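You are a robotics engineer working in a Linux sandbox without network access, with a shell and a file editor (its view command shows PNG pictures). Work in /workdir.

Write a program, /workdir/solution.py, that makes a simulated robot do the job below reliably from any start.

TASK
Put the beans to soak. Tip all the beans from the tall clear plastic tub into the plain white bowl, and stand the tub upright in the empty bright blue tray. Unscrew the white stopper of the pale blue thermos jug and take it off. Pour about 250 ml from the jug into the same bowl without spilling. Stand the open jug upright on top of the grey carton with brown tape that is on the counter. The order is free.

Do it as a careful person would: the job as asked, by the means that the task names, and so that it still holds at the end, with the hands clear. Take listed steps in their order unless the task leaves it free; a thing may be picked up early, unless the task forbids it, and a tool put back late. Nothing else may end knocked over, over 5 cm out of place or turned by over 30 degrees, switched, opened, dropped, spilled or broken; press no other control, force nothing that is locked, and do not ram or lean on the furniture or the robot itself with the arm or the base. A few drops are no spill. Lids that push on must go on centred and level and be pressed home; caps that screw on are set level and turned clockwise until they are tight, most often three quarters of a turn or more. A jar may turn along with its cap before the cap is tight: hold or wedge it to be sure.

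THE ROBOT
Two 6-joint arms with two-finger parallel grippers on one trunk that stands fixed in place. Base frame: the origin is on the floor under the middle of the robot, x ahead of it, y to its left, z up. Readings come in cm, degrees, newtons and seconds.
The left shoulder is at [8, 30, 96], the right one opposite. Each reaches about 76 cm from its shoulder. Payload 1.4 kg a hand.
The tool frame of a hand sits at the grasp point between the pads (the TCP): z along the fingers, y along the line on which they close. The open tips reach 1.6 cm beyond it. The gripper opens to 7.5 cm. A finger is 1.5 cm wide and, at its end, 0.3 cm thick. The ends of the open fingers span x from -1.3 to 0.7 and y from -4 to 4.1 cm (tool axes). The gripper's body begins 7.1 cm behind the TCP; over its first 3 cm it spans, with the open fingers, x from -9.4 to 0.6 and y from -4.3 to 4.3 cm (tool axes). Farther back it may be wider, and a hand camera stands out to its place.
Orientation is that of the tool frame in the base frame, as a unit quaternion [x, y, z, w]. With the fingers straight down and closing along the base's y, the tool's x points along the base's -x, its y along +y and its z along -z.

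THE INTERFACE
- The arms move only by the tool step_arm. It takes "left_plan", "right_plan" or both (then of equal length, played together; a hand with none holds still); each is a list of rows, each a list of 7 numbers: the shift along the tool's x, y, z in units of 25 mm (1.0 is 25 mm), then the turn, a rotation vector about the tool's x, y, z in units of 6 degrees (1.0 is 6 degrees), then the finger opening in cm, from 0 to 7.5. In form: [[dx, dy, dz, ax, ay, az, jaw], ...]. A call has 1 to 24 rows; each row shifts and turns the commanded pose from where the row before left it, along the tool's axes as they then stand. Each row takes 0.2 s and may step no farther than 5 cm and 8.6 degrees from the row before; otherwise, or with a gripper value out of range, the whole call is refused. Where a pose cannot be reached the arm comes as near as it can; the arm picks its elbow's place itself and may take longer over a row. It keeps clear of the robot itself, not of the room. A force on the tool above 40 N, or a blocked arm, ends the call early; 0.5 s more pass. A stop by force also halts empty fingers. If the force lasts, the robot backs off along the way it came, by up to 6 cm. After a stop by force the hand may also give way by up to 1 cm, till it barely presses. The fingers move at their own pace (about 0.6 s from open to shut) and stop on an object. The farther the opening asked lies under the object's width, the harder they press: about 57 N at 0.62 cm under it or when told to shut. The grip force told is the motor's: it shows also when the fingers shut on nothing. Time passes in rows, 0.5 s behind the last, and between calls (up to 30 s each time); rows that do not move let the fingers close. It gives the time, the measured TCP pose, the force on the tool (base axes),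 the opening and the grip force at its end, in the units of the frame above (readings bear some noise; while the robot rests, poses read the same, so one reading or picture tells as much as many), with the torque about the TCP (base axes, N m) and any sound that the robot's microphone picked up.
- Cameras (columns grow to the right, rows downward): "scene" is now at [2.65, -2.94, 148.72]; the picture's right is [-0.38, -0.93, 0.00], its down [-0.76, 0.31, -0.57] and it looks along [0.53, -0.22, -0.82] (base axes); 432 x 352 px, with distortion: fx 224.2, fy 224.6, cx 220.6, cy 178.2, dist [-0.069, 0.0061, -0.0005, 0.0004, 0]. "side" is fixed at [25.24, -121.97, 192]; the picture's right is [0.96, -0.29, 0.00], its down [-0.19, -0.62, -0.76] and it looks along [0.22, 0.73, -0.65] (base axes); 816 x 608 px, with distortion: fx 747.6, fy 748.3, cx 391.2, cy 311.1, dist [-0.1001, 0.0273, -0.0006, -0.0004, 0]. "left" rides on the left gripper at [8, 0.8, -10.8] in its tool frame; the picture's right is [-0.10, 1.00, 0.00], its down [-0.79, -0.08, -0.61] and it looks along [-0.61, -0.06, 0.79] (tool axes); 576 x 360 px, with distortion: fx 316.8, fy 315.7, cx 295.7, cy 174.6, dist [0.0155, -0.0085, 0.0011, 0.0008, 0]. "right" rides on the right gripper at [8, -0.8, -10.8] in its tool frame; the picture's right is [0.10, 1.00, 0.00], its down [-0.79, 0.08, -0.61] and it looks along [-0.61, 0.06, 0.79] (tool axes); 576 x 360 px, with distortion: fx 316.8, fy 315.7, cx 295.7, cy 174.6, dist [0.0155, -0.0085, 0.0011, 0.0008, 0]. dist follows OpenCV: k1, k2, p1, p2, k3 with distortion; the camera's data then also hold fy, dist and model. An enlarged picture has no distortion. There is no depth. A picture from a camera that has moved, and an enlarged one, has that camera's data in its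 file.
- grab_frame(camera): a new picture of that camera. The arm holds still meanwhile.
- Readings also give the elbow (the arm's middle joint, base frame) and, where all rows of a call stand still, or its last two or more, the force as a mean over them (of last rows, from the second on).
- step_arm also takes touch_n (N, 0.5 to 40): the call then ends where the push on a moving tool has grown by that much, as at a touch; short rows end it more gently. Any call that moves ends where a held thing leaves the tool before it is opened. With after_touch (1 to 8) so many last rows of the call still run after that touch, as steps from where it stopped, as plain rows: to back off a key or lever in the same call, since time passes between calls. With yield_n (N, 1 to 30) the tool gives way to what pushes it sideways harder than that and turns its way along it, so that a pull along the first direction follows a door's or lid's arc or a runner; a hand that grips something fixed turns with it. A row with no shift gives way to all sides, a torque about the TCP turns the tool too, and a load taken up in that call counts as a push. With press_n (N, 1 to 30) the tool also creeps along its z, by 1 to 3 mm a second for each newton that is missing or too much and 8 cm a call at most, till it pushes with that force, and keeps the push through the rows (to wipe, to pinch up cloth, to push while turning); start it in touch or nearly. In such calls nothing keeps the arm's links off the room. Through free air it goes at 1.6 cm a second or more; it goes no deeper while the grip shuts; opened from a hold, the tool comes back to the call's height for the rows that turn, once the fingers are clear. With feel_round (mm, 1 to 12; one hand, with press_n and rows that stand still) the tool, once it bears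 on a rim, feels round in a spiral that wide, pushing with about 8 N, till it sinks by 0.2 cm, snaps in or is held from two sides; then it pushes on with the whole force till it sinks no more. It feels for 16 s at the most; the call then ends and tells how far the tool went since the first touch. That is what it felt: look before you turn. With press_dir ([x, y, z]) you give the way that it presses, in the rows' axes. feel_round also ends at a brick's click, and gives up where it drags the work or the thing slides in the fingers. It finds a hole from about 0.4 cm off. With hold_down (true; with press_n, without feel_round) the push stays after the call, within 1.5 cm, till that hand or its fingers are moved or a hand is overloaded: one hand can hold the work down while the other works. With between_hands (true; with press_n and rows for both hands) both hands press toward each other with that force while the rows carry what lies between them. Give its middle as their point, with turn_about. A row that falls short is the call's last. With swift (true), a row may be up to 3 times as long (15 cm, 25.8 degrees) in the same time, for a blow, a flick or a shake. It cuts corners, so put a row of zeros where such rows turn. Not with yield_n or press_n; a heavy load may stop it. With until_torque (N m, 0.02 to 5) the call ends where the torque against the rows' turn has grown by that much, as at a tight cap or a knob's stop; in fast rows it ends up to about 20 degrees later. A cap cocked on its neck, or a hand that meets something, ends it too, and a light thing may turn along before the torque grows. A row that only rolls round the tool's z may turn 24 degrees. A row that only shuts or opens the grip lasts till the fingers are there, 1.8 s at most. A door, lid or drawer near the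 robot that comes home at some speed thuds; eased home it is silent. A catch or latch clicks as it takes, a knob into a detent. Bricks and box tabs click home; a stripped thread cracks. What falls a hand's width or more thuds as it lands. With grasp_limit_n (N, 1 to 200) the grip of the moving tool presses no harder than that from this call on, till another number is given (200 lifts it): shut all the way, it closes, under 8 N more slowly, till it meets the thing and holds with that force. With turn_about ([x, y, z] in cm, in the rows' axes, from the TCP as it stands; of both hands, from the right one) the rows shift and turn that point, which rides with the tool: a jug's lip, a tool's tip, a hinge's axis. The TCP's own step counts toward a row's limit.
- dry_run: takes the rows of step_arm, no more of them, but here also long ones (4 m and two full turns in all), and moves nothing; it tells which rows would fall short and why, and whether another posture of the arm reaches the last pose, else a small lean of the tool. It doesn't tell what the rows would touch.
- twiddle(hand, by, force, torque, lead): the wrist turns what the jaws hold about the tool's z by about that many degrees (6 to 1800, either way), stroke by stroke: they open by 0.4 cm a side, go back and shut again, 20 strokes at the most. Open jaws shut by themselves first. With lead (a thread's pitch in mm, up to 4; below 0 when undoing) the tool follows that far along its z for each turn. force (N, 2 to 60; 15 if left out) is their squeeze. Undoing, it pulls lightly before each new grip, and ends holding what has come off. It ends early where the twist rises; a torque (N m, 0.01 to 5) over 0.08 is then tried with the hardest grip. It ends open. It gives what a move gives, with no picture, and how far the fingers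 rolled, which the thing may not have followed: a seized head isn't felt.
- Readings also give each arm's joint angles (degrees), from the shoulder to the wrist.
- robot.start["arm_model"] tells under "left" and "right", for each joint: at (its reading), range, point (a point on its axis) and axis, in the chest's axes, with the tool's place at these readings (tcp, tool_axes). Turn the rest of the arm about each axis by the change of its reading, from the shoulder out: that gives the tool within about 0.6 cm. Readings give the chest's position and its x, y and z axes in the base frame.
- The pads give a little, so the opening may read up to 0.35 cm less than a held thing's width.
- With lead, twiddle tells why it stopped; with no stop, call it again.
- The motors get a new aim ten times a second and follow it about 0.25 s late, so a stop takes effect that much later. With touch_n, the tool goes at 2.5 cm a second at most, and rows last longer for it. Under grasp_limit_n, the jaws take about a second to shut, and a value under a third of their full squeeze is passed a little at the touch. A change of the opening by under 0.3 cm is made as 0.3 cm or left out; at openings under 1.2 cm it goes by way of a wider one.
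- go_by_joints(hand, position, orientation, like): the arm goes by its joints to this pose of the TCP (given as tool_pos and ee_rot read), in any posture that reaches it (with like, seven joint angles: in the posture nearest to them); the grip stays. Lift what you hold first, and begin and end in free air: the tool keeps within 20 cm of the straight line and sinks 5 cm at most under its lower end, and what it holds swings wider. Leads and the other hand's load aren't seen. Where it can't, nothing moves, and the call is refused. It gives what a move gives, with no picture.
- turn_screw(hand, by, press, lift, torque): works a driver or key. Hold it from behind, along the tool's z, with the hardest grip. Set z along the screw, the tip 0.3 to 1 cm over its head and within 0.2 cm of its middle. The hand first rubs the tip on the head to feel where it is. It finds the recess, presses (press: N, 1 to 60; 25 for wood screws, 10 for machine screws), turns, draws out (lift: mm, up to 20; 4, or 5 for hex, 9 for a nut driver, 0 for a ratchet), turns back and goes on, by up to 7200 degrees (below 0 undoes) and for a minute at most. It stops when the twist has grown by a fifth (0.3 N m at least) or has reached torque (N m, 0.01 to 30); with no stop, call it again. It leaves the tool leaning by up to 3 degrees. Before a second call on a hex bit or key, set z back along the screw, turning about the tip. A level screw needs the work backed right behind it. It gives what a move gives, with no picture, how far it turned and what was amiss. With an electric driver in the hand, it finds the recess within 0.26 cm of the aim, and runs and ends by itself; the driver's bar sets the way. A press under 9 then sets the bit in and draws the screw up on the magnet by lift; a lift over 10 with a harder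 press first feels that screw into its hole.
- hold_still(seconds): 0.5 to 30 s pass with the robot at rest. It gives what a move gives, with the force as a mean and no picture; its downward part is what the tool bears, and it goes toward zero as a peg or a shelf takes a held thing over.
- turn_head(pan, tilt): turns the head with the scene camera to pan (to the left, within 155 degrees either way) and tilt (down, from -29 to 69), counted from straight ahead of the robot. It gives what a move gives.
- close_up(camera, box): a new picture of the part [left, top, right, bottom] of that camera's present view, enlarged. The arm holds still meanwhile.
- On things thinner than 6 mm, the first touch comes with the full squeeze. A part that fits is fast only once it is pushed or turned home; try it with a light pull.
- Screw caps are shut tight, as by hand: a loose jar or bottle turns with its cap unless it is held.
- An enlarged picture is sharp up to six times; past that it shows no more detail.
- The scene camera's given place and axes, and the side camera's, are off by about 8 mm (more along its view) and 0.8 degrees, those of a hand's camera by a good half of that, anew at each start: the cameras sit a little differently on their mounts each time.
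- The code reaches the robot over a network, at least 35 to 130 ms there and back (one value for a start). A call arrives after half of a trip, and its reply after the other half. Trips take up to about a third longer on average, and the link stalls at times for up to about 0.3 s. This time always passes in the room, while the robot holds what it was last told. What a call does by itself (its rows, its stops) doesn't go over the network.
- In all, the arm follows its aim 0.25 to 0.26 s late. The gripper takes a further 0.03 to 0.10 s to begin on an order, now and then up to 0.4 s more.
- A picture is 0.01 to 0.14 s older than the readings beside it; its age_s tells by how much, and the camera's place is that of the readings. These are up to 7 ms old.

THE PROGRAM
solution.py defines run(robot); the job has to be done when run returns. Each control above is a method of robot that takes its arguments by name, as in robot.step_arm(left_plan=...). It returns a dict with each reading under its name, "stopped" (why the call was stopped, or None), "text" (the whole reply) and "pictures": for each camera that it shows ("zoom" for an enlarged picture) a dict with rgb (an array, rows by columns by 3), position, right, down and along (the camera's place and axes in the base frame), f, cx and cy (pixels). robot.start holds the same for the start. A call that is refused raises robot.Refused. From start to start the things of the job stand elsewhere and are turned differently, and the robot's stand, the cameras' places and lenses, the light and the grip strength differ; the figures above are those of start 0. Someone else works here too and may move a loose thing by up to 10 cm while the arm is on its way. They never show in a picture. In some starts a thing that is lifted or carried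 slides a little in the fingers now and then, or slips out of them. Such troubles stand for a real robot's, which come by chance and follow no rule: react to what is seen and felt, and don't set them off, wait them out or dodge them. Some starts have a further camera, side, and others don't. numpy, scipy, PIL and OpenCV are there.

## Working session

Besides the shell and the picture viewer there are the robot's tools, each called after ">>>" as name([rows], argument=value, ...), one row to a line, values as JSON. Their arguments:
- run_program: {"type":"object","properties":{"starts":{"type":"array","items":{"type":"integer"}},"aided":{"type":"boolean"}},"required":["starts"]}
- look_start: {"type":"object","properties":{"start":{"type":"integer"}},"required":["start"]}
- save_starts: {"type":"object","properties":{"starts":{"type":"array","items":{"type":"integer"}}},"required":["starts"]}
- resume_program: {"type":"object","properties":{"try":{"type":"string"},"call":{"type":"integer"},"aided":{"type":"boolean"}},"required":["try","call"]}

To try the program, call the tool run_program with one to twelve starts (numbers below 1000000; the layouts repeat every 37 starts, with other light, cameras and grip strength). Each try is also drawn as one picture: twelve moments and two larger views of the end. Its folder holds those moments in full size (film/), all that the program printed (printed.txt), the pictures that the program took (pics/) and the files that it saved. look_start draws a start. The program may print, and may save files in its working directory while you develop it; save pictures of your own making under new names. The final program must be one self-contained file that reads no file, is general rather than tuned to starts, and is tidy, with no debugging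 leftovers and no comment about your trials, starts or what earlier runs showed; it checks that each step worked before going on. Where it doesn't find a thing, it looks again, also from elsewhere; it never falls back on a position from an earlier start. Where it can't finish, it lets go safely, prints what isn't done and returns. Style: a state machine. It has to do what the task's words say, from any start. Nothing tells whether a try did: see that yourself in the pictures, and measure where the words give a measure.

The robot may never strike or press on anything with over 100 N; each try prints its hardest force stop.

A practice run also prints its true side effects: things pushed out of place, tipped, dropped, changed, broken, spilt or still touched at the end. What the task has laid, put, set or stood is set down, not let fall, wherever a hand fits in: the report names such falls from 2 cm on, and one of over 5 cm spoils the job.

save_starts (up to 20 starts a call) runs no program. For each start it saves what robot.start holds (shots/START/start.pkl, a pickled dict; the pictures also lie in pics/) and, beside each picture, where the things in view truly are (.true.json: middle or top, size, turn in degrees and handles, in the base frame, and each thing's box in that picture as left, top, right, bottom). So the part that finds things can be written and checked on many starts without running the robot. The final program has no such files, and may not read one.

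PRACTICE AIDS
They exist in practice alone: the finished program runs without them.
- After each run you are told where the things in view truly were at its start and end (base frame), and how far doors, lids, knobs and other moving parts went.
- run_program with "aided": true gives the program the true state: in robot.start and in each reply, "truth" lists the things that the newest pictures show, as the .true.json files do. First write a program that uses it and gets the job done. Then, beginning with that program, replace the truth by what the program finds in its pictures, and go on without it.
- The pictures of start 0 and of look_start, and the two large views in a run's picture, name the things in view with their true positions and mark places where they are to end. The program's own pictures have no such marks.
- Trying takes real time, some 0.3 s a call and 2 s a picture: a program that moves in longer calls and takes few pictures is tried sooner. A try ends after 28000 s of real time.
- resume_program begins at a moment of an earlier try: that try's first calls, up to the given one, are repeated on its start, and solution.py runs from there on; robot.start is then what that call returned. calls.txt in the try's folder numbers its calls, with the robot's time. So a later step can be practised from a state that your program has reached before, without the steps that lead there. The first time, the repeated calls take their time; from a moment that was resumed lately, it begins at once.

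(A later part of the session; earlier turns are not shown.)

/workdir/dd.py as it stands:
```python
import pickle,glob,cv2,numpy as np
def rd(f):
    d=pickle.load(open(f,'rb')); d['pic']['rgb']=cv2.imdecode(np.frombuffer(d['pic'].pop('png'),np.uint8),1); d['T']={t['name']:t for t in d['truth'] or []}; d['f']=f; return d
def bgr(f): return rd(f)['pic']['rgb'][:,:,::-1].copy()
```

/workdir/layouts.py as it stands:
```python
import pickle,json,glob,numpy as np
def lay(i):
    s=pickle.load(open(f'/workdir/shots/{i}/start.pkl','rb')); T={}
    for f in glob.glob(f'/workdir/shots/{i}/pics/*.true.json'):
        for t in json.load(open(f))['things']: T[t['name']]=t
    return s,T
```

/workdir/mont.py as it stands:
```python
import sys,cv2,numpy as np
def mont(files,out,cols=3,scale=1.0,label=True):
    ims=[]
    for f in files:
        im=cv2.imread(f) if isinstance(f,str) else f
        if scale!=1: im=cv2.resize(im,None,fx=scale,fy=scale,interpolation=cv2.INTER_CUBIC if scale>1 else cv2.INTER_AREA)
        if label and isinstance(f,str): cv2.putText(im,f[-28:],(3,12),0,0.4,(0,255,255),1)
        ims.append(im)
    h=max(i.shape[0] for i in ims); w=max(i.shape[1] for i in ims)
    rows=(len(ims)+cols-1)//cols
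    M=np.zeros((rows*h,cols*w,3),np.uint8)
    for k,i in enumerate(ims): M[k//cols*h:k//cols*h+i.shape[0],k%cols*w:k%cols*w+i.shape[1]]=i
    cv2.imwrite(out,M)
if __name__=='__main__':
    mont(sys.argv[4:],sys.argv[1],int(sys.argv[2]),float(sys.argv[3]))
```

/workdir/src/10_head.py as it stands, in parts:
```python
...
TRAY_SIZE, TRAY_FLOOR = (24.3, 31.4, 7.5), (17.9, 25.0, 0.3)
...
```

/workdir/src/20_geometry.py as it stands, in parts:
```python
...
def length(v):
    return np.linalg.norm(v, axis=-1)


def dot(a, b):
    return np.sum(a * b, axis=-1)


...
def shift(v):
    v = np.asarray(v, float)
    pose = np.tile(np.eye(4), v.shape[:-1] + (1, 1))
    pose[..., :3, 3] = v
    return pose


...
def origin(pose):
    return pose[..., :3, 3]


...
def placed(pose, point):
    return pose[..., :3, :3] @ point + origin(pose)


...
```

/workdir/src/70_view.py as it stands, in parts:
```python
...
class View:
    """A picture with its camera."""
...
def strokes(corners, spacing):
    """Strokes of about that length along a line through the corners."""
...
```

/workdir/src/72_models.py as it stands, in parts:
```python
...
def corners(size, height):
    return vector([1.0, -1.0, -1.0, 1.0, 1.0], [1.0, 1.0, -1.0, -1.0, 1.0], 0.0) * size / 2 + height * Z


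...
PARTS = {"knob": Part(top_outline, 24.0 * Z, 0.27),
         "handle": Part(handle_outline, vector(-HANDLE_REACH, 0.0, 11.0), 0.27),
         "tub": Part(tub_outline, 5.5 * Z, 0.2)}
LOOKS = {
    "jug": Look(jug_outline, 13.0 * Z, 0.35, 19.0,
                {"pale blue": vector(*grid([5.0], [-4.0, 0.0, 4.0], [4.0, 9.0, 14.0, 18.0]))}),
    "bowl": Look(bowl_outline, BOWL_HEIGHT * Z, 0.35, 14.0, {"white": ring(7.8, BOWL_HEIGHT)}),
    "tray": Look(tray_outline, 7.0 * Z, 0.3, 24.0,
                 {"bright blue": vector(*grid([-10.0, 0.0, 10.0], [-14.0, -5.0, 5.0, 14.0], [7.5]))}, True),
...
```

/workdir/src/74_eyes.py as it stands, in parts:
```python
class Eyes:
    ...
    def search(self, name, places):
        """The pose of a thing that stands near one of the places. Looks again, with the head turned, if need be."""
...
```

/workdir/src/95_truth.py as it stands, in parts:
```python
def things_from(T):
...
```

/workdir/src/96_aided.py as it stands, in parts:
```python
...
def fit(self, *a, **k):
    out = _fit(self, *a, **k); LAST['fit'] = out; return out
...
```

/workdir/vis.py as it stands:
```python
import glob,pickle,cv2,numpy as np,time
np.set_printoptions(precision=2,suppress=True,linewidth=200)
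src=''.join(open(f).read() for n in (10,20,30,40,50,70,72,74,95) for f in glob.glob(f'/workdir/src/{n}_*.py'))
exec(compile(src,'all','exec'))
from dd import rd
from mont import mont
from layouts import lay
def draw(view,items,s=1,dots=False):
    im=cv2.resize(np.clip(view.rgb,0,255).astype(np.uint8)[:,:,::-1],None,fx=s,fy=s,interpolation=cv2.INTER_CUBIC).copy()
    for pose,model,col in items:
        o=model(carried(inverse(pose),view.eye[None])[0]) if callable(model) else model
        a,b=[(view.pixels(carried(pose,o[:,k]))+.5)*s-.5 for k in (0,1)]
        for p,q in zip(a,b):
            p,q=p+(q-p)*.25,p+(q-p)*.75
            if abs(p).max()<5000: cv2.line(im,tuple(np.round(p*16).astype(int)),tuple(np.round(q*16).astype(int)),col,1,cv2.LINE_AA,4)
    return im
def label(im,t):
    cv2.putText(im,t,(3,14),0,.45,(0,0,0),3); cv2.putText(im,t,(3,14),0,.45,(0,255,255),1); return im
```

```bash
cd /workdir && cat > lg.py <<'E'
import sys,re,glob
# lg.py run [state..] [-g pattern] : compact log of these states
a=sys.argv[1:]; pat=None
if '-g' in a: k=a.index('-g'); pat=a[k+1]; a=a[:k]+a[k+2:]
for run in sorted(glob.glob(f'/workdir/runs/{a[0]}')):
  want=a[1:]; on=not want; print('#####',run[14:])
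  for l in open(f'{run}/log.txt'):
    if l.startswith('=='): on=(not want) or l.split()[1] in want
    if on and (not l.startswith('  File') and not l.startswith('    ') and not l.startswith('Traceback') or 'NOTE' in l) and (not pat or re.search(pat,l)):
        l=re.sub(r'(?<!m)(?<![\d])(\d+\.\d)\d+',r'\1',l); l=re.sub(r'\s+',' ',l).replace('[ ','[').replace(' ]',']'); l=re.sub(r'(\d)\.(?=[ \]])',r'\1',l); l=re.sub(r'-0(?=[ \]])','0',l)
        if l.strip(): print(l.strip()[:220])
E
python lg.py 016_start1
```

```text
##### 016_start1
== unfold None
[2 8] l unfold at [15.1 61.8 111.9] err [0.1 -0.2 -0.1] [0 0 0] W 0.0 op 7.4
[4 15] r unfold at [15 -62 112.2] err [0 0 0.2] [0 0 0] W 0.0 op 7.4
== survey 4
#2 inspect jug m0.68 [41.1 6.3 85.5] y-128 t0.4 guess [-0.9 0.3 0.5] t0.0 true [41.5 6 85] y-128 t0
#3 inspect jug m0.66 [41.2 6.4 85.4] y-128 t0.0 guess [-8.3 -2.6 0.4] t0.0 true [41.5 6 85] y-128 t0
#4 inspect jug m0.22 [52.1 9.7 84.9] y48 t2.0 guess [-4.9 3.7 -0.1] t0.0 true [41.5 6 85] y-128 t0
#6 inspect bowl m0.95 [50.2 -24.6 85.4] y152 t0.3 guess [-0.8 -0.6 0.4] t0.0 true [50.1 -25 85] y-78 t0
#7 inspect bowl m0.52 [97.3 29.7 82.5] y-159 t2.1 guess [-3.2 -4.8 -2.5] t0.0 true [50.1 -25 85] y-78 t0
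#8 inspect bowl m0.27 [77.3 13.6 84] y-171 t0.2 guess [2.3 0.1 -1] t0.0 true [50.1 -25 85] y-78 t0
#10 inspect tray m0.96 [91.2 -24.8 83.9] y98 t0.3 guess [2.7 0.7 -1.1] t0.0 true [87.9 -25.4 85] y-83 tNone
#11 inspect tray m0.93 [93.1 -26.7 82.4] y98 t1.2 guess [-4.4 -2.7 -2.6] t0.0 true [87.9 -25.4 85] y-83 tNone
#12 inspect tray m0.80 [83.9 -23.5 87.9] y97 t2.5 guess [4.4 2 2.9] t0.0 true [87.9 -25.4 85] y-83 tNone
#14 inspect carton m0.72 [74.1 9.4 84.9] y84 t0.9 guess [-0.9 0.4 -0.1] t0.0 true [73.7 8.6 85] y-97 t0
#15 inspect carton m0.37 [75.5 17.4 84.6] y82 t0.9 guess [-1 -2.1 -0.4] t0.0 true [73.7 8.6 85] y-97 t0
#16 inspect carton m0.37 [73.3 0 85] y87 t0.9 guess [-0.2 0 0] t0.0 true [73.7 8.6 85] y-97 t0
#18 inspect tub m0.92 [51.1 -47.5 85.1] y136 t0.7 guess [0.1 0.5 0.1] t0.0 true [50.7 -47.7 85] y-157 t0
#19 inspect tub m0.47 [83.1 -81.1 82.2] y137 t0.7 guess [2.1 -4.6 -2.8] t0.0 true [50.7 -47.7 85] y-157 t0
#20 inspect tub m0.43 [69.5 0.1 82.8] y-178 t1.3 guess [2 0.1 -2.2] t0.0 true [50.7 -47.7 85] y-157 t0
standing jug [42.7 6.2 85] -128
standing bowl [51.8 -24.9 85] 152
standing tray [91.7 -24.8 85] 98
standing carton [75.7 9.1 85] 84
standing tub [52.7 -47.9 85] 136
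== turn_jug 25
== hold_jug 25
[26 27] l travel at [43.6 20.2 97.2] err [-0.4 0.2 -0.1] [0 1 0] W 0.0 op 5.0
[27 28] l settle at [44.2 20 97.2] err [0.1 0 0] [0 0 0] W 0.0 op 5.0
#22 sight handle m0.45 off [0.8 -1.7 1.1] rot [2 -2 0] bias [0 0 0] jug [43.3, 8.4, 97.1] y52 t0 stopper [41.5, 6.0, 109.3] y52 t0
[29 30] l glide at [47.9 16.9 96] err [-0.1 -0.1 -0.3] [0 0 0] W 0.0 op 5.0
[29 30] l settle at [47.9 16.9 96] err [-0.1 -0.1 -0.3] [0 0 0] W 0.0 op 5.0
#23 sight handle m0.46 off [-1.6 0.3 -0.7] rot [3 -2 3] bias [-0.4 -1.8 1.1] jug [43.3, 8.4, 97.1] y52 t0 stopper [41.5, 6.0, 109.3] y52 t0
[31 32] l glide at [50.9 14.5 95.8] err [-0.2 0 -0.4] [0 0 0] W 0.0 op 5.0
[34 34] l settle at [51 14.5 95.8] err [-0.1 0 -0.5] [0 1 0] W 0.0 op 5.0
#24 sight handle m0.47 off [0.5 0.1 0] rot [3 -3 1] bias [-1.5 -0.5 0.3] jug [43.6, 8.3, 97.1] y50 t0 stopper [41.7, 6.0, 109.3] y50 t0
[36 35] l hop at [50.9 14.6 95.8] err [-0.2 0.1 -0.4] [0 1 0] W 0.0 op 5.0
[38 37] l settle at [51.1 14.5 96] err [0 0 -0.2] [0 0 0] W 0.0 op 5.0
#25 sight handle m0.46 off [0.8 0.1 0] rot [2 -3 -1] bias [-1 -0.8 0.3] jug [44.0, 8.2, 97.1] y47 t0 stopper [41.9, 6.0, 109.3] y47 t0
[40 38] l hop at [51.1 14.6 96.2] err [0 0.1 0] [0 0 0] W 0.0 op 5.0
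[40 38] l settle at [51.1 14.6 96.2] err [0 0.1 0] [0 0 0] W 0.0 op 5.0
#26 sight handle m0.47 off [1.2 0 0] rot [3 -3 -5] bias [-0.3 -1.3 0.4] jug [44.5, 7.9, 97.1] y43 t0 stopper [42.3, 5.9, 109.3] y43 t0
[42 39] l hop at [51.2 14.7 96.4] err [0.1 0.2 0.2] [0 0 0] W 0.0 op 5.0
[43 41] l set_jaw at [51.3 14.4 96.8] err [0.2 -0.1 0.6] [1 -2 0] W 0.0 op 1.6
[46 43] l relax at [51.3 14.4 96.8] err [0 0 0] [0 0 0] W 0.0 op 1.6
== unscrew 46
[47 48] r travel at [36.4 -0.2 111.6] err [-0.1 -0.3 -0.4] [0 0 0] W 0.0 op 7.4
[48 49] r settle at [36.5 0.1 112] err [0 0 0] [0 0 0] W 0.0 op 7.4
#27 sight knob m0.66 off [0.1 0.1 2.3] rot [-2 -4 2] bias [0 0 0] jug [45.4, 7.6, 97.1] y37 t0 stopper [43.0, 5.8, 109.3] y37 t0
[50 51] r glide at [40.2 3.7 111.4] err [0.1 0.1 0.4] [1 -1 0] W 0.0 op 7.4
[51 52] r settle at [40.1 3.7 111.2] err [0 0.1 0.2] [0 0 0] W 0.0 op 7.4
#28 sight knob m0.62 off [0 -0.1 -0.4] rot [-3 -4 -3] bias [0 0.2 2.3] jug [45.4, 7.6, 97.1] y37 t0 stopper [43.0, 5.8, 109.3] y37 t0
[53 54] r glide at [42.9 6.3 111] err [-0.1 -0.1 0] [0 0 0] W 0.0 op 7.4
[53 54] r settle at [42.9 6.3 111] err [-0.1 -0.1 0] [0 0 0] W 0.0 op 7.4
#29 sight knob m0.52 off [-0.1 0.1 -0.1] rot [-2 -4 1] bias [0.1 0.1 1.9] jug [45.4, 7.6, 97.1] y37 t0 stopper [43.0, 5.8, 109.3] y37 t0
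[55 56] r set_jaw at [43 6.4 111.2] err [-0.1 0 0] [0 0 0] W 0.0 op 3.6
[56 57] r relax at [43 6.4 111.2] err [0 0 0] [0 0 0] W 0.0 op 3.6
[57 59] r follow at [44.4 6 110.9] err [1.6 -0.6 -2.8] [-4 -1 -3] W 0.0 op 3.6
[59 60] r relax at [44.4 5.8 110.8] err [0 -0.1 0] [0 0 0] W 0.0 op 3.6
[60 62] r set_jaw at [44.4 5.8 110.8] err [0 -0.1 0] [0 0 0] W 0.0 op 7.4
[61 66] r follow at [43 6 114.2] err [0 -0.2 0.2] [0 0 0] W 0.0 op 7.4
[61 66] r settle at [43 6 114.2] err [0 -0.2 0.2] [0 0 0] W 0.0 op 7.4
#30 sight knob m0.30 off [1.1 -1.1 -0.4] rot [1 -1 -3] bias [0 0.1 1.8] jug [46.0, 6.8, 97.1] y45 t0 stopper [43.9, 4.7, 109.3] y78 t0
[63 67] r glide at [42.9 6.4 110.6] err [-0.1 0.2 -0.5] [0 0 0] W 0.0 op 7.4
[65 69] r settle at [43 6.2 111] err [0 0 -0.1] [0 0 0] W 0.0 op 7.4
#31 sight knob m0.44 off [-0.2 -0.2 0.2] rot [-2 -5 -3] bias [1 -1.1 1.4] jug [46.0, 6.8, 97.1] y45 t0 stopper [43.9, 4.7, 109.3] y78 t0
[67 71] r set_jaw at [43.2 6.2 110.7] err [0 -0.2 -0.1] [-1 0 0] W 0.0 op 3.6
[68 72] r relax at [43.2 6.3 110.7] err [-0.1 0.1 -0.1] [0 0 0] W 0.0 op 3.6
[69 75] r follow at [44.1 6.7 110.9] err [1.4 0 -2.3] [-3 -3 -2] W 0.0 op 3.6
[71 77] r relax at [44 6.8 110.7] err [0 0 0] [0 0 0] W 0.0 op 3.6
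[72 79] r set_jaw at [44 6.8 110.7] err [0 0 0] [0 0 0] W 0.0 op 7.4
[73 82] r follow at [43 6.1 114.3] err [0 -0.2 0.2] [0 0 0] W 0.0 op 7.4
[73 82] r settle at [43 6.1 114.3] err [0 -0.2 0.2] [0 0 0] W 0.0 op 7.4
#32 sight knob m0.29 off [-0.1 0 -0.2] rot [1 0 -4] bias [0.8 -1.2 1.7] jug [46.0, 6.7, 97.1] y45 t0 stopper [44.0, 4.5, 109.5] y167 t0
[75 84] r glide at [43.3 6.3 110.6] err [0.3 0.1 -0.5] [0 1 0] W 0.0 op 7.4
[77 85] r settle at [43 6.2 111.3] err [0 0 0.1] [0 0 0] W 0.0 op 7.4
#33 sight knob m0.43 off [0 0.1 0.4] rot [4 -8 1] bias [0.7 -1.2 1.5] jug [46.0, 6.7, 97.1] y45 t0 stopper [44.0, 4.5, 109.5] y167 t0
[79 87] r set_jaw at [42.9 6 111] err [-0.1 -0.1 0.2] [0 0 0] W 0.0 op 3.6
[80 88] r relax at [42.9 6 110.9] err [0 0 0] [0 0 0] W 0.0 op 3.6
[81 92] r follow at [44.4 6.3 111.1] err [1.4 -0.1 -2.3] [-4 -3 -2] W 0.0 op 3.6
[83 93] r relax at [44.4 6.3 110.9] err [0 0 0] [0 0 0] W 0.0 op 3.6
[84 95] r set_jaw at [44.3 6.4 111] err [0 0.1 0] [0 0 0] W 0.0 op 7.4
[85 98] r follow at [43 6 114.5] err [0 -0.2 0.2] [0 0 0] W 0.0 op 7.4
[85 98] r settle at [43 6 114.5] err [0 -0.2 0.2] [0 0 0] W 0.0 op 7.4
#34 sight knob m0.25 off [0.2 -0.2 -0.3] rot [2 2 -5] bias [0.7 -1.1 1.9] jug [46.1, 6.6, 97.1] y46 t1 stopper [44.1, 4.4, 109.6] y-106 t1
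<run_path>.Setback: the right hand does not see what it reaches for
```

```bash
cd /workdir && python lg.py 016_start0 turn_jug hold_jug unscrew -g '==|sight|lift|land|standing|inspect|set_jaw|NOTE' | cut -c1-170 | head -70
```

```text
##### 016_start0
== turn_jug 25
#22 sight knob m0.64 off [1 0 1.4] rot [1 -6 0] bias [0 0 0] jug [45.4, 3.0, 97.1] y108 t0 stopper [46.3, 0.2, 109.3] y108 t0
#23 sight knob m0.57 off [-0.2 -0.1 -0.2] rot [1 -6 0] bias [0.4 0.9 1.4] jug [45.4, 3.0, 97.1] y108 t0 stopper [46.3, 0.2, 109.3] y108 t0
#24 sight knob m0.49 off [-0.4 -0.2 -0.2] rot [2 -7 -1] bias [0.3 0.7 1.2] jug [45.4, 3.0, 97.1] y108 t0 stopper [46.3, 0.2, 109.3] y108 t0
#25 sight knob m0.50 off [0 -0.2 0.1] rot [0 -4 -2] bias [0.3 0.2 1] jug [45.4, 3.0, 97.1] y108 t0 stopper [46.3, 0.2, 109.3] y108 t0
[38 40] r set_jaw at [45.6 0.1 110.8] err [0.2 -0.1 -0.1] [0 0 0] W 0.0 op 3.6
[47 47] r lift at [45.6 -0.1 113.2] err [0 -0.2 0] [-1 0 0] W 13.3 op 3.6
[81 76] r land at [39.8 -0.5 110.3] err [0 0 0] [0 0 0] W 0.0 op 3.6
[82 77] r set_jaw at [39.8 -0.6 110.2] err [0 -0.2 -0.1] [0 0 0] W 0.0 op 7.5
#27 inspect jug m0.63 [39 -2.1 85.7] y-149 t1.6 guess [0 -0.6 0.7] t0.0 true [40 -1.7 85] y-149 t0
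#28 inspect jug m0.60 [39.4 -2.1 85] y165 t0.7 guess [-8.6 -0.6 0] t0.0 true [40 -1.7 85] y-149 t0
standing jug [39.2 -2.1 85] -149
== turn_jug 88
#29 sight knob m0.61 off [0.5 0.3 0.2] rot [1 -3 5] bias [0.5 0.1 1.1] jug [42.6, -0.2, 97.1] y31 t0 stopper [40.1, -1.7, 109.3] y31 t0
#30 sight knob m0.59 off [-0.1 -0.1 -0.2] rot [1 -3 2] bias [0.5 0.7 1.3] jug [42.6, -0.2, 97.1] y31 t0 stopper [40.1, -1.7, 109.3] y31 t0
#31 sight knob m0.54 off [-0.3 -0.3 -0.2] rot [1 -3 1] bias [0.5 0.6 1.1] jug [42.6, -0.2, 97.1] y31 t0 stopper [40.1, -1.7, 109.3] y31 t0
#32 sight knob m0.53 off [0 0 0.1] rot [1 -4 -2] bias [0.6 0.2 0.9] jug [42.6, -0.2, 97.1] y31 t0 stopper [40.1, -1.7, 109.3] y31 t0
[100 102] r set_jaw at [39.4 -1.8 110.7] err [0.1 0 -0.2] [0 0 0] W 0.0 op 3.5
[108 108] r lift at [39.2 -2.1 112.6] err [-0.3 -0.3 -0.6] [-1 1 0] W 13.0 op 3.5
[142 137] r land at [39.9 -2.3 110.1] err [0 -0.1 0] [0 0 0] W 0.0 op 3.5
[143 138] r set_jaw at [39.9 -2.5 110.1] err [0 -0.2 -0.1] [0 0 0] W 0.0 op 7.5
#34 inspect jug m0.62 [39.1 -3.5 85.8] y139 t1.6 guess [0.1 -0.5 0.8] t0.0 true [40 -3.1 85] y137 t0
#35 inspect jug m0.62 [39.3 -3.5 85] y137 t0.9 guess [-8.7 -0.5 0] t0.0 true [40 -3.1 85] y137 t0
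standing jug [39.3 -3.4 85] 139
== turn_jug 149
== hold_jug 149
#36 sight handle m0.51 off [2.8 1.4 2] rot [-1 8 4] bias [0.6 0.2 1] jug [42.2, -5.1, 97.1] y-43 t0 stopper [40.0, -3.1, 109.3] y-43 t0
#37 sight handle m0.40 off [-1.3 -0.6 -1.6] rot [0 1 2] bias [1.4 3.2 2.9] jug [42.8, -4.6, 97.1] y-38 t0 stopper [40.5, -2.8, 109.3] y-38 t0
#38 sight handle m0.39 off [1.8 -0.1 -0.6] rot [-1 -2 7] bias [1 1.8 1.4] jug [43.8, -3.8, 97.1] y-29 t0 stopper [41.2, -2.4, 109.3] y-29 t0
#39 sight handle m0.38 off [1.3 0.6 -0.4] rot [0 3 6] bias [2.3 3.1 0.8] jug [44.5, -2.6, 97.1] y-22 t0 stopper [41.7, -1.5, 109.3] y-22 t0
#40 sight handle m0.35 off [1.2 1.1 0.2] rot [-1 3 6] bias [2.7 4.5 0.4] jug [44.3, -1.4, 97.1] y-17 t0 stopper [41.5, -0.5, 109.3] y-17 t0
[166 167] r set_jaw at [48.2 -9.1 96] err [-0.8 0.9 -0.2] [0 1 2] W 0.0 op 1.6
== unscrew 169
#41 sight knob m0.31 off [-2.6 5.2 -1] rot [4 1 -2] bias [0 0 0] jug [44.2, 0.3, 97.1] y-15 t0 stopper [41.3, 1.1, 109.3] y-15 t0
#42 sight knob m0.60 off [1.4 0.4 -0.1] rot [3 3 0] bias [1.9 5.5 -1] jug [44.2, 0.3, 97.1] y-15 t0 stopper [41.3, 1.1, 109.3] y-15 t0
#43 sight knob m0.46 off [-0.2 -0.1 0.2] rot [2 3 0] bias [3.2 4.8 -1.1] jug [44.2, 0.3, 97.1] y-15 t0 stopper [41.3, 1.1, 109.3] y-15 t0
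#44 sight knob m0.46 off [0.4 0 0.2] rot [0 -1 0] bias [3 4.9 -0.9] jug [44.2, 0.3, 97.1] y-15 t0 stopper [41.3, 1.1, 109.3] y-15 t0
#45 sight knob m0.45 off [-0.4 0.1 -0.2] rot [2 0 -3] bias [3.2 4.6 -0.7] jug [44.2, 0.3, 97.1] y-15 t0 stopper [41.3, 1.1, 109.3] y-15 t0
[187 189] l set_jaw at [39.6 -3.8 111] err [0.1 -0.2 0] [0 0 0] W 0.0 op 3.6
[192 195] l set_jaw at [39.2 -3.8 111.2] err [0 0 0] [0 0 0] W 0.0 op 7.5
#46 sight knob m0.38 off [0.5 -0.2 0.5] rot [1 0 -3] bias [3 4.9 -0.9] jug [43.8, 0.0, 97.1] y-11 t0 stopper [40.8, 0.6, 109.3] y28 t0
#47 sight knob m0.45 off [0.5 -0.2 0.2] rot [1 -4 3] bias [2.8 4.4 -0.4] jug [43.8, 0.0, 97.1] y-11 t0 stopper [40.8, 0.6, 109.3] y28 t0
#48 sight knob m0.42 off [-0.1 0 -0.1] rot [0 -2 -1] bias [2.5 3.8 -0.2] jug [43.8, 0.0, 97.1] y-11 t0 stopper [40.8, 0.6, 109.3] y28 t0
[200 205] l set_jaw at [39.1 -3.8 110.9] err [-0.1 0 -0.2] [0 0 0] W 0.0 op 3.6
[205 212] l set_jaw at [39.6 -2.7 110.7] err [0 0 0] [0 0 0] W 0.0 op 7.5
#49 sight knob m0.31 off [-0.7 0.1 0] rot [1 2 3] bias [2.6 4 -0.3] jug [43.7, 0.1, 97.1] y-11 t0 stopper [40.8, 0.7, 109.4] y120 t0
#50 sight knob m0.44 off [0.6 -0.1 0.2] rot [2 -6 4] bias [2.7 4.7 -0.3] jug [43.7, 0.1, 97.1] y-11 t0 stopper [40.8, 0.7, 109.4] y120 t0
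#51 sight knob m0.44 off [0.2 -0.1 0] rot [2 -6 -1] bias [2.6 4.1 -0.1] jug [43.7, 0.1, 97.1] y-11 t0 stopper [40.8, 0.7, 109.4] y120 t0
[214 223] l set_jaw at [39.1 -3.6 111.5] err [-0.2 0 0.3] [0 0 -1] W 0.0 op 3.6
[219 231] l set_jaw at [39.5 -2.7 111.3] err [0 0 0] [0 0 0] W 0.0 op 7.4
#52 sight knob m0.28 off [-0.5 0.2 -0.1] rot [3 6 0] bias [2.5 4 -0.1] jug [43.6, 0.2, 97.1] y-11 t0 stopper [40.7, 0.7, 109.5] y-149 t0
#53 sight knob m0.43 off [0.1 -0.1 0.1] rot [2 -7 -2] bias [2.7 4.4 -0.2] jug [43.6, 0.2, 97.1] y-11 t0 stopper [40.7, 0.7, 109.5] y-149 t0
[225 239] l set_jaw at [39.1 -3.6 111] err [-0.3 0 -0.1] [0 0 0] W 0.0 op 3.6
[230 247] l set_jaw at [39.3 -3 110.8] err [0 0 0] [0 0 0] W 0.0 op 7.4
#54 sight knob m0.27 off [-0.5 0.1 -0.1] rot [5 5 -1] bias [2.6 4.3 -0.1] jug [43.7, 0.2, 97.1] y-11 t0 stopper [40.7, 0.7, 109.6] y-58 t0
#55 sight knob m0.39 off [0.3 -0.1 0.1] rot [1 -8 -1] bias [2.7 4.8 -0.1] jug [43.7, 0.2, 97.1] y-11 t0 stopper [40.7, 0.7, 109.6] y-58 t0
[236 255] l set_jaw at [39.2 -3.3 111.2] err [-0.2 0 0] [0 0 0] W 0.0 op 3.6
[241 263] l set_jaw at [38.9 -3.2 111] err [0 0 0] [0 0 0] W 0.0 op 7.4
#56 sight knob m0.26 off [-0.3 0.3 -0.1] rot [5 6 -1] bias [2.6 4.5 0] jug [43.7, 0.2, 97.1] y-11 t0 stopper [40.8, 0.8, 109.7] y32 t0
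```

```bash
cd /workdir && python lg.py 016_start14 -g '==|sight|lift|land|standing|inspect|NOTE' | sed 's/stopper.*//' | cut -c1-150 | head -70
```

```text
##### 016_start14
== unfold None
== survey 4
#2 inspect jug m0.73 [47.6 20.8 84.6] y44 t2.4 guess [-0.4 -0.2 -0.4] t0.0 true [46.4 20.3 85] y45 t0
#3 inspect jug m0.62 [47.8 20.8 84.4] y-111 t2.0 guess [-7.7 -4.7 -0.6] t0.0 true [46.4 20.3 85] y45 t0
#4 inspect jug m0.23 [69.8 29.3 82.1] y-33 t1.8 guess [2.3 -0.7 -2.9] t0.0 true [46.4 20.3 85] y45 t0
#6 inspect bowl m0.98 [43.8 -7.2 83.2] y170 t0.7 guess [0.3 0.3 -1.8] t0.0 true [42.8 -7.5 85] y-153 t0
#7 inspect bowl m0.33 [103.8 50.4 87.4] y-149 t2.3 guess [3.3 -3.6 2.4] t0.0 true [42.8 -7.5 85] y-153 t0
#8 inspect bowl m0.33 [73.9 -41.1 85.6] y148 t0.8 guess [0.4 -0.6 0.6] t0.0 true [42.8 -7.5 85] y-153 t0
#10 inspect tray m0.94 [79.5 -7.9 83.7] y9 t0.7 guess [1.5 -0.4 -1.3] t0.0 true [79.4 -7.9 85] y-171 tNone
#11 inspect tray m0.64 [68.5 -9.4 84] y8 t2.0 guess [-0.5 -0.4 -1] t0.0 true [79.4 -7.9 85] y-171 tNone
#12 inspect tray m0.54 [77.6 -1.6 84.9] y8 t0.2 guess [1.1 -3.1 -0.1] t0.0 true [79.4 -7.9 85] y-171 tNone
#14 inspect carton m0.60 [72.8 38.8 83.1] y56 t0.9 guess [2.3 1.3 -1.9] t0.0 true [70.9 38.1 85] y57 t0
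#15 inspect carton m0.51 [75.4 42.2 82.8] y55 t1.4 guess [0.4 -2.8 -2.2] t0.0 true [70.9 38.1 85] y57 t0
#16 inspect carton m0.38 [68.5 32.4 83.1] y56 t0.3 guess [2.5 2.4 -1.9] t0.0 true [70.9 38.1 85] y57 t0
#18 inspect tub m0.93 [37.6 -28.4 83.1] y138 t1.4 guess [1.6 -1.4 -1.9] t0.0 true [37 -28.8 85] y117 t0
#19 inspect tub m0.34 [70.2 -38.5 83.1] y146 t2.5 guess [1.2 2 -1.9] t0.0 true [37 -28.8 85] y117 t0
#20 inspect tub m0.27 [70 44.9 85.1] y-141 t1.7 guess [1 -1.6 0.1] t0.0 true [37 -28.8 85] y117 t0
standing jug [47.6 20.3 85] 44
standing bowl [43.2 -7.6 85] 170
standing tray [80 -8.4 85] 9
standing carton [71.9 37.9 85] 56
standing tub [37.3 -28.8 85] 138
== turn_jug 25
#22 sight knob m0.55 off [-1.1 0.4 0.1] rot [3 1 -3] bias [0 0 0] jug [44.3, 18.2, 97.1] y-135 t0 
#23 sight knob m0.54 off [0 0 0] rot [2 0 4] bias [-1.2 0.1 0.1] jug [44.3, 18.2, 97.1] y-135 t0 
#24 sight knob m0.49 off [0.1 -0.1 0.1] rot [1 0 0] bias [-1.2 0.1 0.1] jug [44.3, 18.2, 97.1] y-135 t0 
[42 41] l lift at [47.5 20.4 113] err [-0.3 0.1 -0.5] [0 1 -1] W 13.8 op 3.6
[76 70] l land at [46.7 17.5 111.2] err [0 0 0] [0 0 0] W 0.0 op 3.6
#26 inspect jug m0.67 [46.4 17.7 85.6] y-32 t2.6 guess [-0.1 -0.3 0.6] t0.0 true [45.2 17.7 85] y-35 t0
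#27 inspect jug m0.29 [57.5 24.6 85.3] y-93 t0.9 guess [0.5 0.6 0.3] t0.0 true [45.2 17.7 85] y-35 t0
standing jug [46.3 17.7 85] -32
== turn_jug 82
#28 sight knob m0.54 off [-0.2 0.1 -0.3] rot [2 1 0] bias [-1.1 0.1 0.2] jug [42.7, 19.4, 97.1] y145 t0 
#29 sight knob m0.58 off [0.2 0 0.1] rot [2 1 3] bias [-1.3 0.1 0] jug [42.7, 19.4, 97.1] y145 t0 
#30 sight knob m0.49 off [0 0 0.2] rot [1 -1 1] bias [-1.2 0.2 0.1] jug [42.7, 19.4, 97.1] y145 t0 
[99 98] l lift at [46.5 17.6 113.1] err [-0.2 -0.2 -0.4] [0 1 -1] W 13.0 op 3.6
[133 127] l land at [46.7 17.1 111.2] err [0 0 0] [0 0 0] W 0.0 op 3.6
#32 inspect jug m0.68 [45.9 17.5 85.7] y-115 t2.6 guess [-0.6 -0.5 0.7] t0.0 true [44.7 17.6 85] y-118 t0
#33 inspect jug m0.31 [57.2 24.6 85.4] y-93 t0.6 guess [1.7 0.6 0.4] t0.0 true [44.7 17.6 85] y-118 t0
standing jug [45.8 17.6 85] -115
== turn_jug 139
== hold_jug 139
#34 sight handle m0.42 off [1 -0.6 -0.1] rot [5 -3 -1] bias [-1.1 0.2 0.2] jug [46.1, 20.2, 97.1] y62 t0 
#35 sight handle m0.47 off [-0.2 0 0] rot [5 -2 -1] bias [-0.5 -0.8 0.1] jug [46.1, 20.2, 97.1] y62 t0 
#36 sight handle m0.46 off [1.1 0 -0.1] rot [4 -2 -4] bias [-0.6 -0.7 0.2] jug [46.6, 20.1, 97.1] y58 t0 
#37 sight handle m0.46 off [1.1 -0.1 0] rot [4 -2 -7] bias [0.4 -1.1 0.1] jug [47.1, 19.8, 97.1] y54 t0 
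#38 sight handle m0.42 off [1.1 -0.2 0] rot [5 -1 -7] bias [1.3 -1.6 0.1] jug [47.7, 19.5, 97.1] y49 t0 
== unscrew 157
#39 sight knob m0.59 off [1.1 -2.4 -0.2] rot [-3 -1 -2] bias [0 0 0] jug [48.5, 19.2, 97.1] y44 t0 
#40 sight knob m0.54 off [-0.1 0.3 0.1] rot [-3 -1 -2] bias [2.5 -0.7 -0.2] jug [48.5, 19.2, 97.1] y44 t0 
#41 sight knob m0.51 off [-0.4 0.3 0] rot [-2 1 -1] bias [2.2 -0.6 -0.2] jug [48.5, 19.2, 97.1] y44 t0 
#42 sight knob m0.51 off [0 0 0.1] rot [-3 1 1] bias [1.7 -0.7 -0.2] jug [48.5, 19.2, 97.1] y44 t0 
#43 sight knob m0.28 off [-0.5 -0.6 -0.8] rot [-6 -3 1] bias [1.7 -0.8 -0.1] jug [48.4, 19.0, 97.1] y43 t0 
#44 sight knob m0.43 off [0.5 0.6 1.7] rot [-2 -3 0] bias [1.3 -1.5 -0.9] jug [48.4, 19.0, 97.1] y43 t0 
#45 sight knob m0.41 off [0.1 -0.2 0] rot [-2 -4 -1] bias [1.8 -0.8 0.8] jug [48.4, 19.0, 97.1] y43 t0 
#46 sight knob m0.39 off [-0.1 -0.6 0.3] rot [-2 -8 -7] bias [1.9 -1.1 0.8] jug [48.1, 18.5, 97.1] y42 t0 
#47 sight knob m0.41 off [-0.5 0 -0.5] rot [-1 -5 -7] bias [1.8 -1.7 1.1] jug [48.1, 18.5, 97.1] y42 t0 
#48 sight knob m0.42 off [-0.1 0.3 0.2] rot [-1 -4 -3] bias [1.3 -1.7 0.6] jug [48.1, 18.5, 97.1] y42 t0 
#49 sight knob m0.14 off [-1 -1.5 1.9] rot [-2 0 -1] bias [1.2 -1.5 0.8] jug [48.0, 18.3, 97.1] y42 t0 
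```

```bash
cd /workdir && cat >> vis.py <<'E'
def vw(f):
    d=rd(f); v=View(d['pic'],d['mount']); h=d['tag'].split('_')[0]
    if h in d['arms']: v.eye-=d['arms'][h]['bias']
    return d,v
def ff(run,*ns): return [glob.glob(f'/workdir/runs/{run}/data/{n:03d}_*')[0] for n in ns]
E
python - <<'E'
from vis import *
ims=[]
for f in ff('016_start1',22,23,24)+ff('016_start0',36,37,38):
    d,v=vw(f); ims.append(label(draw(v,[(d['seen'],handle_outline,(0,0,255))]),f[14:]))
mont(ims,'/tmp/m.png',3)
for f in sorted(glob.glob('runs/016_start14/data/*')):
    d=rd(f); c=d['T'].get('spare straw carton')
    if c: print(f[-20:-4],round(d['t']),c['centre'][:2],end='; ')
E
```

```text
14/data/001_wide 16 [70.9, 38.1]; ata/002_zoom_jug 16 [70.9, 38.1]; ata/003_zoom_jug 16 [70.9, 38.1]; ata/004_zoom_jug 16 [70.9, 38.1]; 14/data/005_wide 16 [70.9, 38.1]; ta/006_zoom_bowl 16 [70.9, 38.1]; ta/007_zoom_bowl 16 [70.9, 38.1]; ta/008_zoom_bowl 16 [70.9, 38.1]; 14/data/009_wide 16 [70.9, 38.1]; ta/010_zoom_tray 16 [70.9, 38.1]; ta/011_zoom_tray 16 [70.9, 38.1]; ta/012_zoom_tray 16 [70.9, 38.1]; 14/data/013_wide 16 [70.9, 38.1]; /014_zoom_carton 16 [70.9, 38.1]; /015_zoom_carton 16 [70.9, 38.1]; /016_zoom_carton 16 [70.9, 38.1]; 14/data/017_wide 16 [70.9, 38.1]; ata/018_zoom_tub 16 [70.9, 38.1]; ata/019_zoom_tub 16 [70.9, 38.1]; ata/020_zoom_tub 16 [70.9, 38.1]; 14/data/021_wide 16 [70.9, 38.1]; ta/022_left_knob 27 [70.9, 38.1]; ta/023_left_knob 29 [70.9, 38.1]; ta/024_left_knob 32 [70.9, 38.1]; 14/data/025_wide 78 [70.9, 38.1]; ata/026_zoom_jug 78 [70.9, 38.1]; ata/027_zoom_jug 78 [70.9, 38.1]; ta/028_left_knob 84 [70.9, 38.1]; ta/029_left_knob 86 [70.9, 38.1]; ta/030_left_knob 89 [70.9, 38.1]; 14/data/031_wide 134 [70.9, 38.1]; ata/032_zoom_jug 134 [70.9, 38.1]; ata/033_zoom_jug 134 [70.9,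 38.1]; /034_left_handle 141 [70.9, 38.1]; /035_left_handle 143 [70.9, 38.1]; /036_left_handle 147 [74.1, 32.4]; /037_left_handle 148 [74.1, 32.4]; /038_left_handle 149 [74.1, 32.4]; a/039_right_knob 160 [74.1, 32.4]; a/040_right_knob 163 [74.1, 32.4]; a/041_right_knob 165 [74.1, 32.4]; a/042_right_knob 169 [74.1, 32.4]; a/043_right_knob 183 [74.1, 32.4]; a/044_right_knob 187 [74.1, 32.4]; a/045_right_knob 190 [74.1, 32.4]; a/046_right_knob 205 [74.1, 32.4]; a/047_right_knob 210 [74.1, 32.4]; a/048_right_knob 211 [74.1, 32.4]; a/049_right_knob 225 [74.1, 32.4]; 
```

View /tmp/m.png

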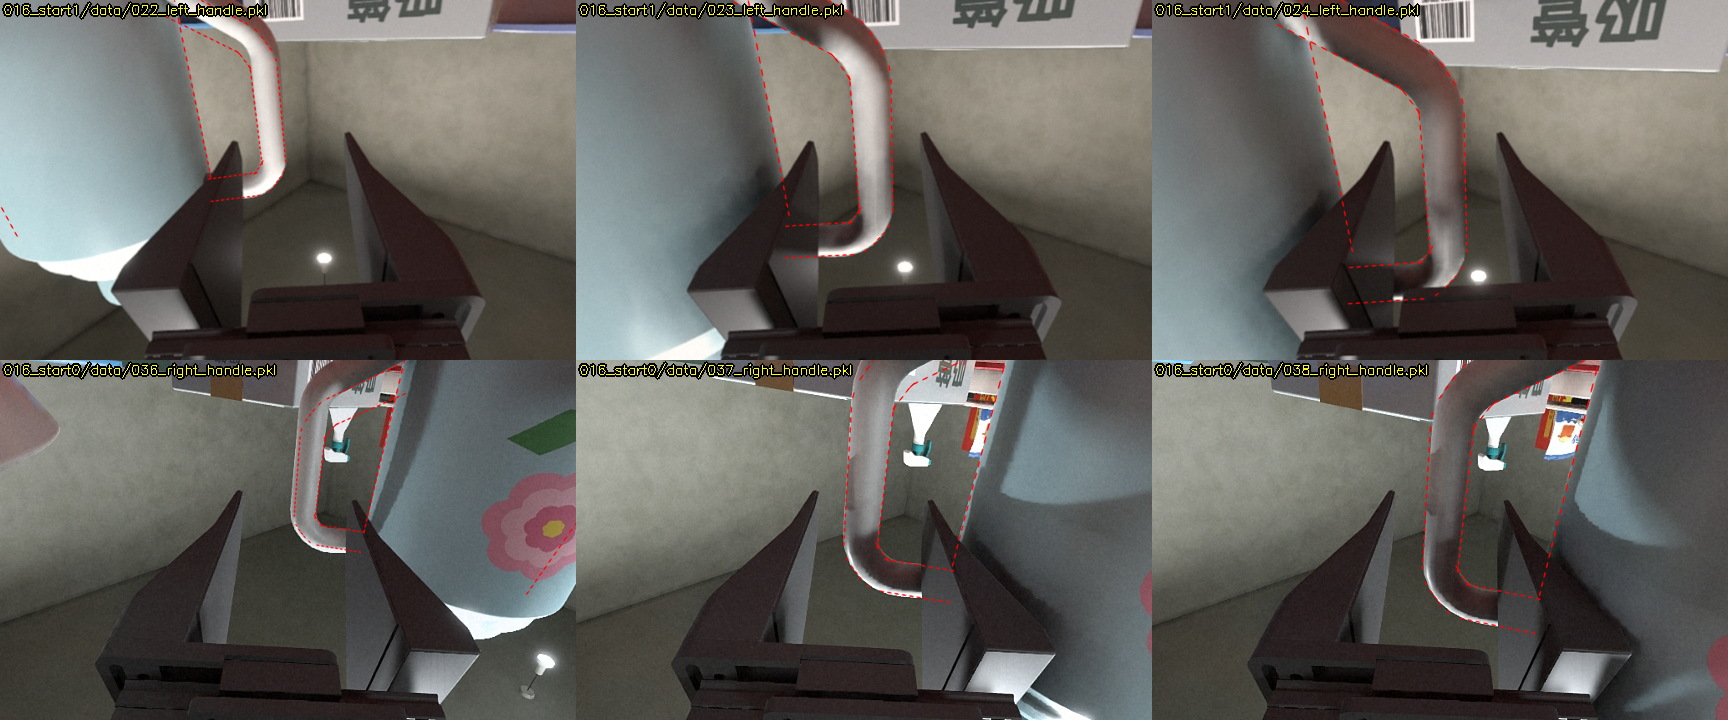

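```bash
cd /workdir && python - <<'E'
from vis import *
ims=[]
for f in ff('016_start1',10,14)+ff('016_start14',10):
    d,v=vw(f); n=d['tag'][5:]; print(v.size); ims.append(label(draw(v,[(d['seen'],LOOKS[n].outline,(0,0,255))]),f[14:]))
mont(ims,'/tmp/m.png',3)
for run,a,b in (('016_start1',22,23),('016_start0',36,37),('016_start14',34,35)):
    d,v=vw(ff(run,a)[0]); d2,v2=vw(ff(run,b)[0]); h=d['tag'].split('_')[0]
    good=shift(d2['arms'][h]['bias']-d['arms'][h]['bias'])@d2['seen']
    P=PARTS['handle']; F,m=v.fit(P.outline,good,(1,1,1,3,3,3),P.middle)
    print(run,d['match'],m,placed(F,P.middle)-placed(good,P.middle),placed(d['seen'],P.middle)-placed(good,P.middle))
E
```

```text
[432 349]
[432 349]
[432 349]
016_start1 0.4459852910437759 0.4515315034406082 [ 0.05 -0.05 -0.06] [ 1.08 -1.27  0.73]
016_start0 0.5132814820732121 0.47807325005618195 [-0.09  0.63  0.83] [0.41 1.37 1.58]
016_start14 0.42192767912809204 0.42609183786429217 [ 0.04 -0.05 -0.09] [ 0.14 -0.11 -0.03]
```

View /tmp/m.png

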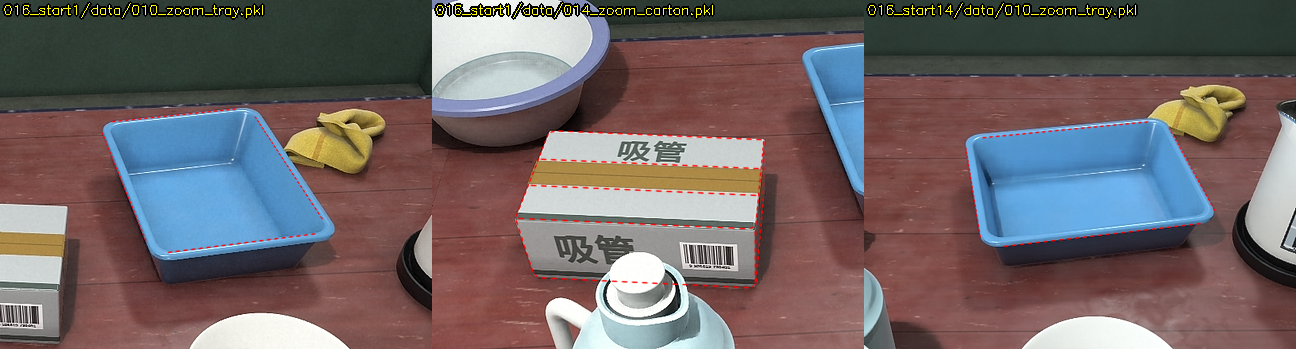

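```bash
cd /workdir && python - <<'E'
from vis import *
def rim(inset,h,sp=1.0):
    r=corners(np.subtract(TRAY_SIZE,2*inset),h)
    return np.concatenate([strokes([0.9 * a + 0.1 * b, 0.1 * a + 0.9 * b], sp) for a, b in zip(r, r[1:])])
def foot(e,g):
    f=corners(np.add(TRAY_FLOOR,2*g),0.); return np.concatenate([strokes([.9*a+.1*b,.1*a+.9*b],1.) for a,b in zip(f,f[1:]) if dot(e-2.2*(a+b)/2,a+b)>0 and dot(e,a+b)/length(a+b)>35])
D=[]
for run in ('016_start1','016_start0','016_start14'):
    d,v=vw(sorted(glob.glob(f'runs/{run}/data/*zoom_tray*'))[0]); th=things_from(d['T'])['tray']
    c,_=vw(sorted(glob.glob(f'runs/{run}/data/*zoom_carton*'))[0]); off=origin(c['seen'])-things_from(c['T'])['carton'].at; print(run,off)
    D.append((v,shift(off)@th.pose))
for i0,h0,i1,h1 in [(0,7.1,1.2,7.4),(0,7.1,1.5,7.4),(0,7.1,1.8,7.2),(-.3,7.1,1.2,7.4),(-.3,7.1,.9,7.4),(-.6,7.1,.9,7.4),(-.6,7.1,1.2,7.4),(-.3,7.1,1.5,7.4)]:
    m=lambda e:np.concatenate([rim(i0,h0),rim(i1,h1),foot(e,0.)])
    o=[]
    for v,P in D:
        F,sc=v.fit(m,P,(4,4,3,2,2,8),7*Z); o.append(f'{sc:.2f} {origin(F)-origin(P)}')
    print((i0,h0,i1,h1),*o)
E
```

```text
016_start1 [ 0.39  0.8  -0.09]
016_start0 [-1.46  0.22 -0.46]
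016_start14 [ 1.92  0.67 -1.87]
(0, 7.1, 1.2, 7.4) 0.93 [-0.8   0.08  0.98] 0.93 [-0.57  0.19  0.5 ] 0.92 [-1.7  -0.56  0.83]
(0, 7.1, 1.5, 7.4) 0.79 [-1.37  0.19  1.39] 0.78 [-0.76  0.11  0.62] 0.77 [-1.79 -0.6   1.  ]
(0, 7.1, 1.8, 7.2) 0.64 [-1.72  0.5   1.69] 0.72 [-0.14  0.04  0.31] 0.65 [-1.66 -0.54  0.89]
(-0.3, 7.1, 1.2, 7.4) 0.79 [-0.98  0.25  1.07] 0.81 [ 0.82 -0.25 -0.52] 0.78 [-0.18 -0.78 -0.26]
(-0.3, 7.1, 0.9, 7.4) 0.86 [ 0.55 -0.3   0.01] 0.93 [ 1.06 -0.26 -0.71] 0.92 [-0.09 -0.74 -0.4 ]
(-0.6, 7.1, 0.9, 7.4) 0.77 [ 2.39 -0.88 -1.12] 0.80 [ 2.94 -0.76 -1.93] 0.81 [ 0.9  -0.89 -1.17]
(-0.6, 7.1, 1.2, 7.4) 0.62 [-0.09  0.22  0.46] 0.70 [ 3.42 -0.84 -2.2 ] 0.70 [ 1.15 -0.88 -1.29]
(-0.3, 7.1, 1.5, 7.4) 0.66 [ 0.02 -0.16  0.44] 0.72 [ 1.29 -0.32 -0.76] 0.69 [ 0.04 -0.73 -0.35]
```

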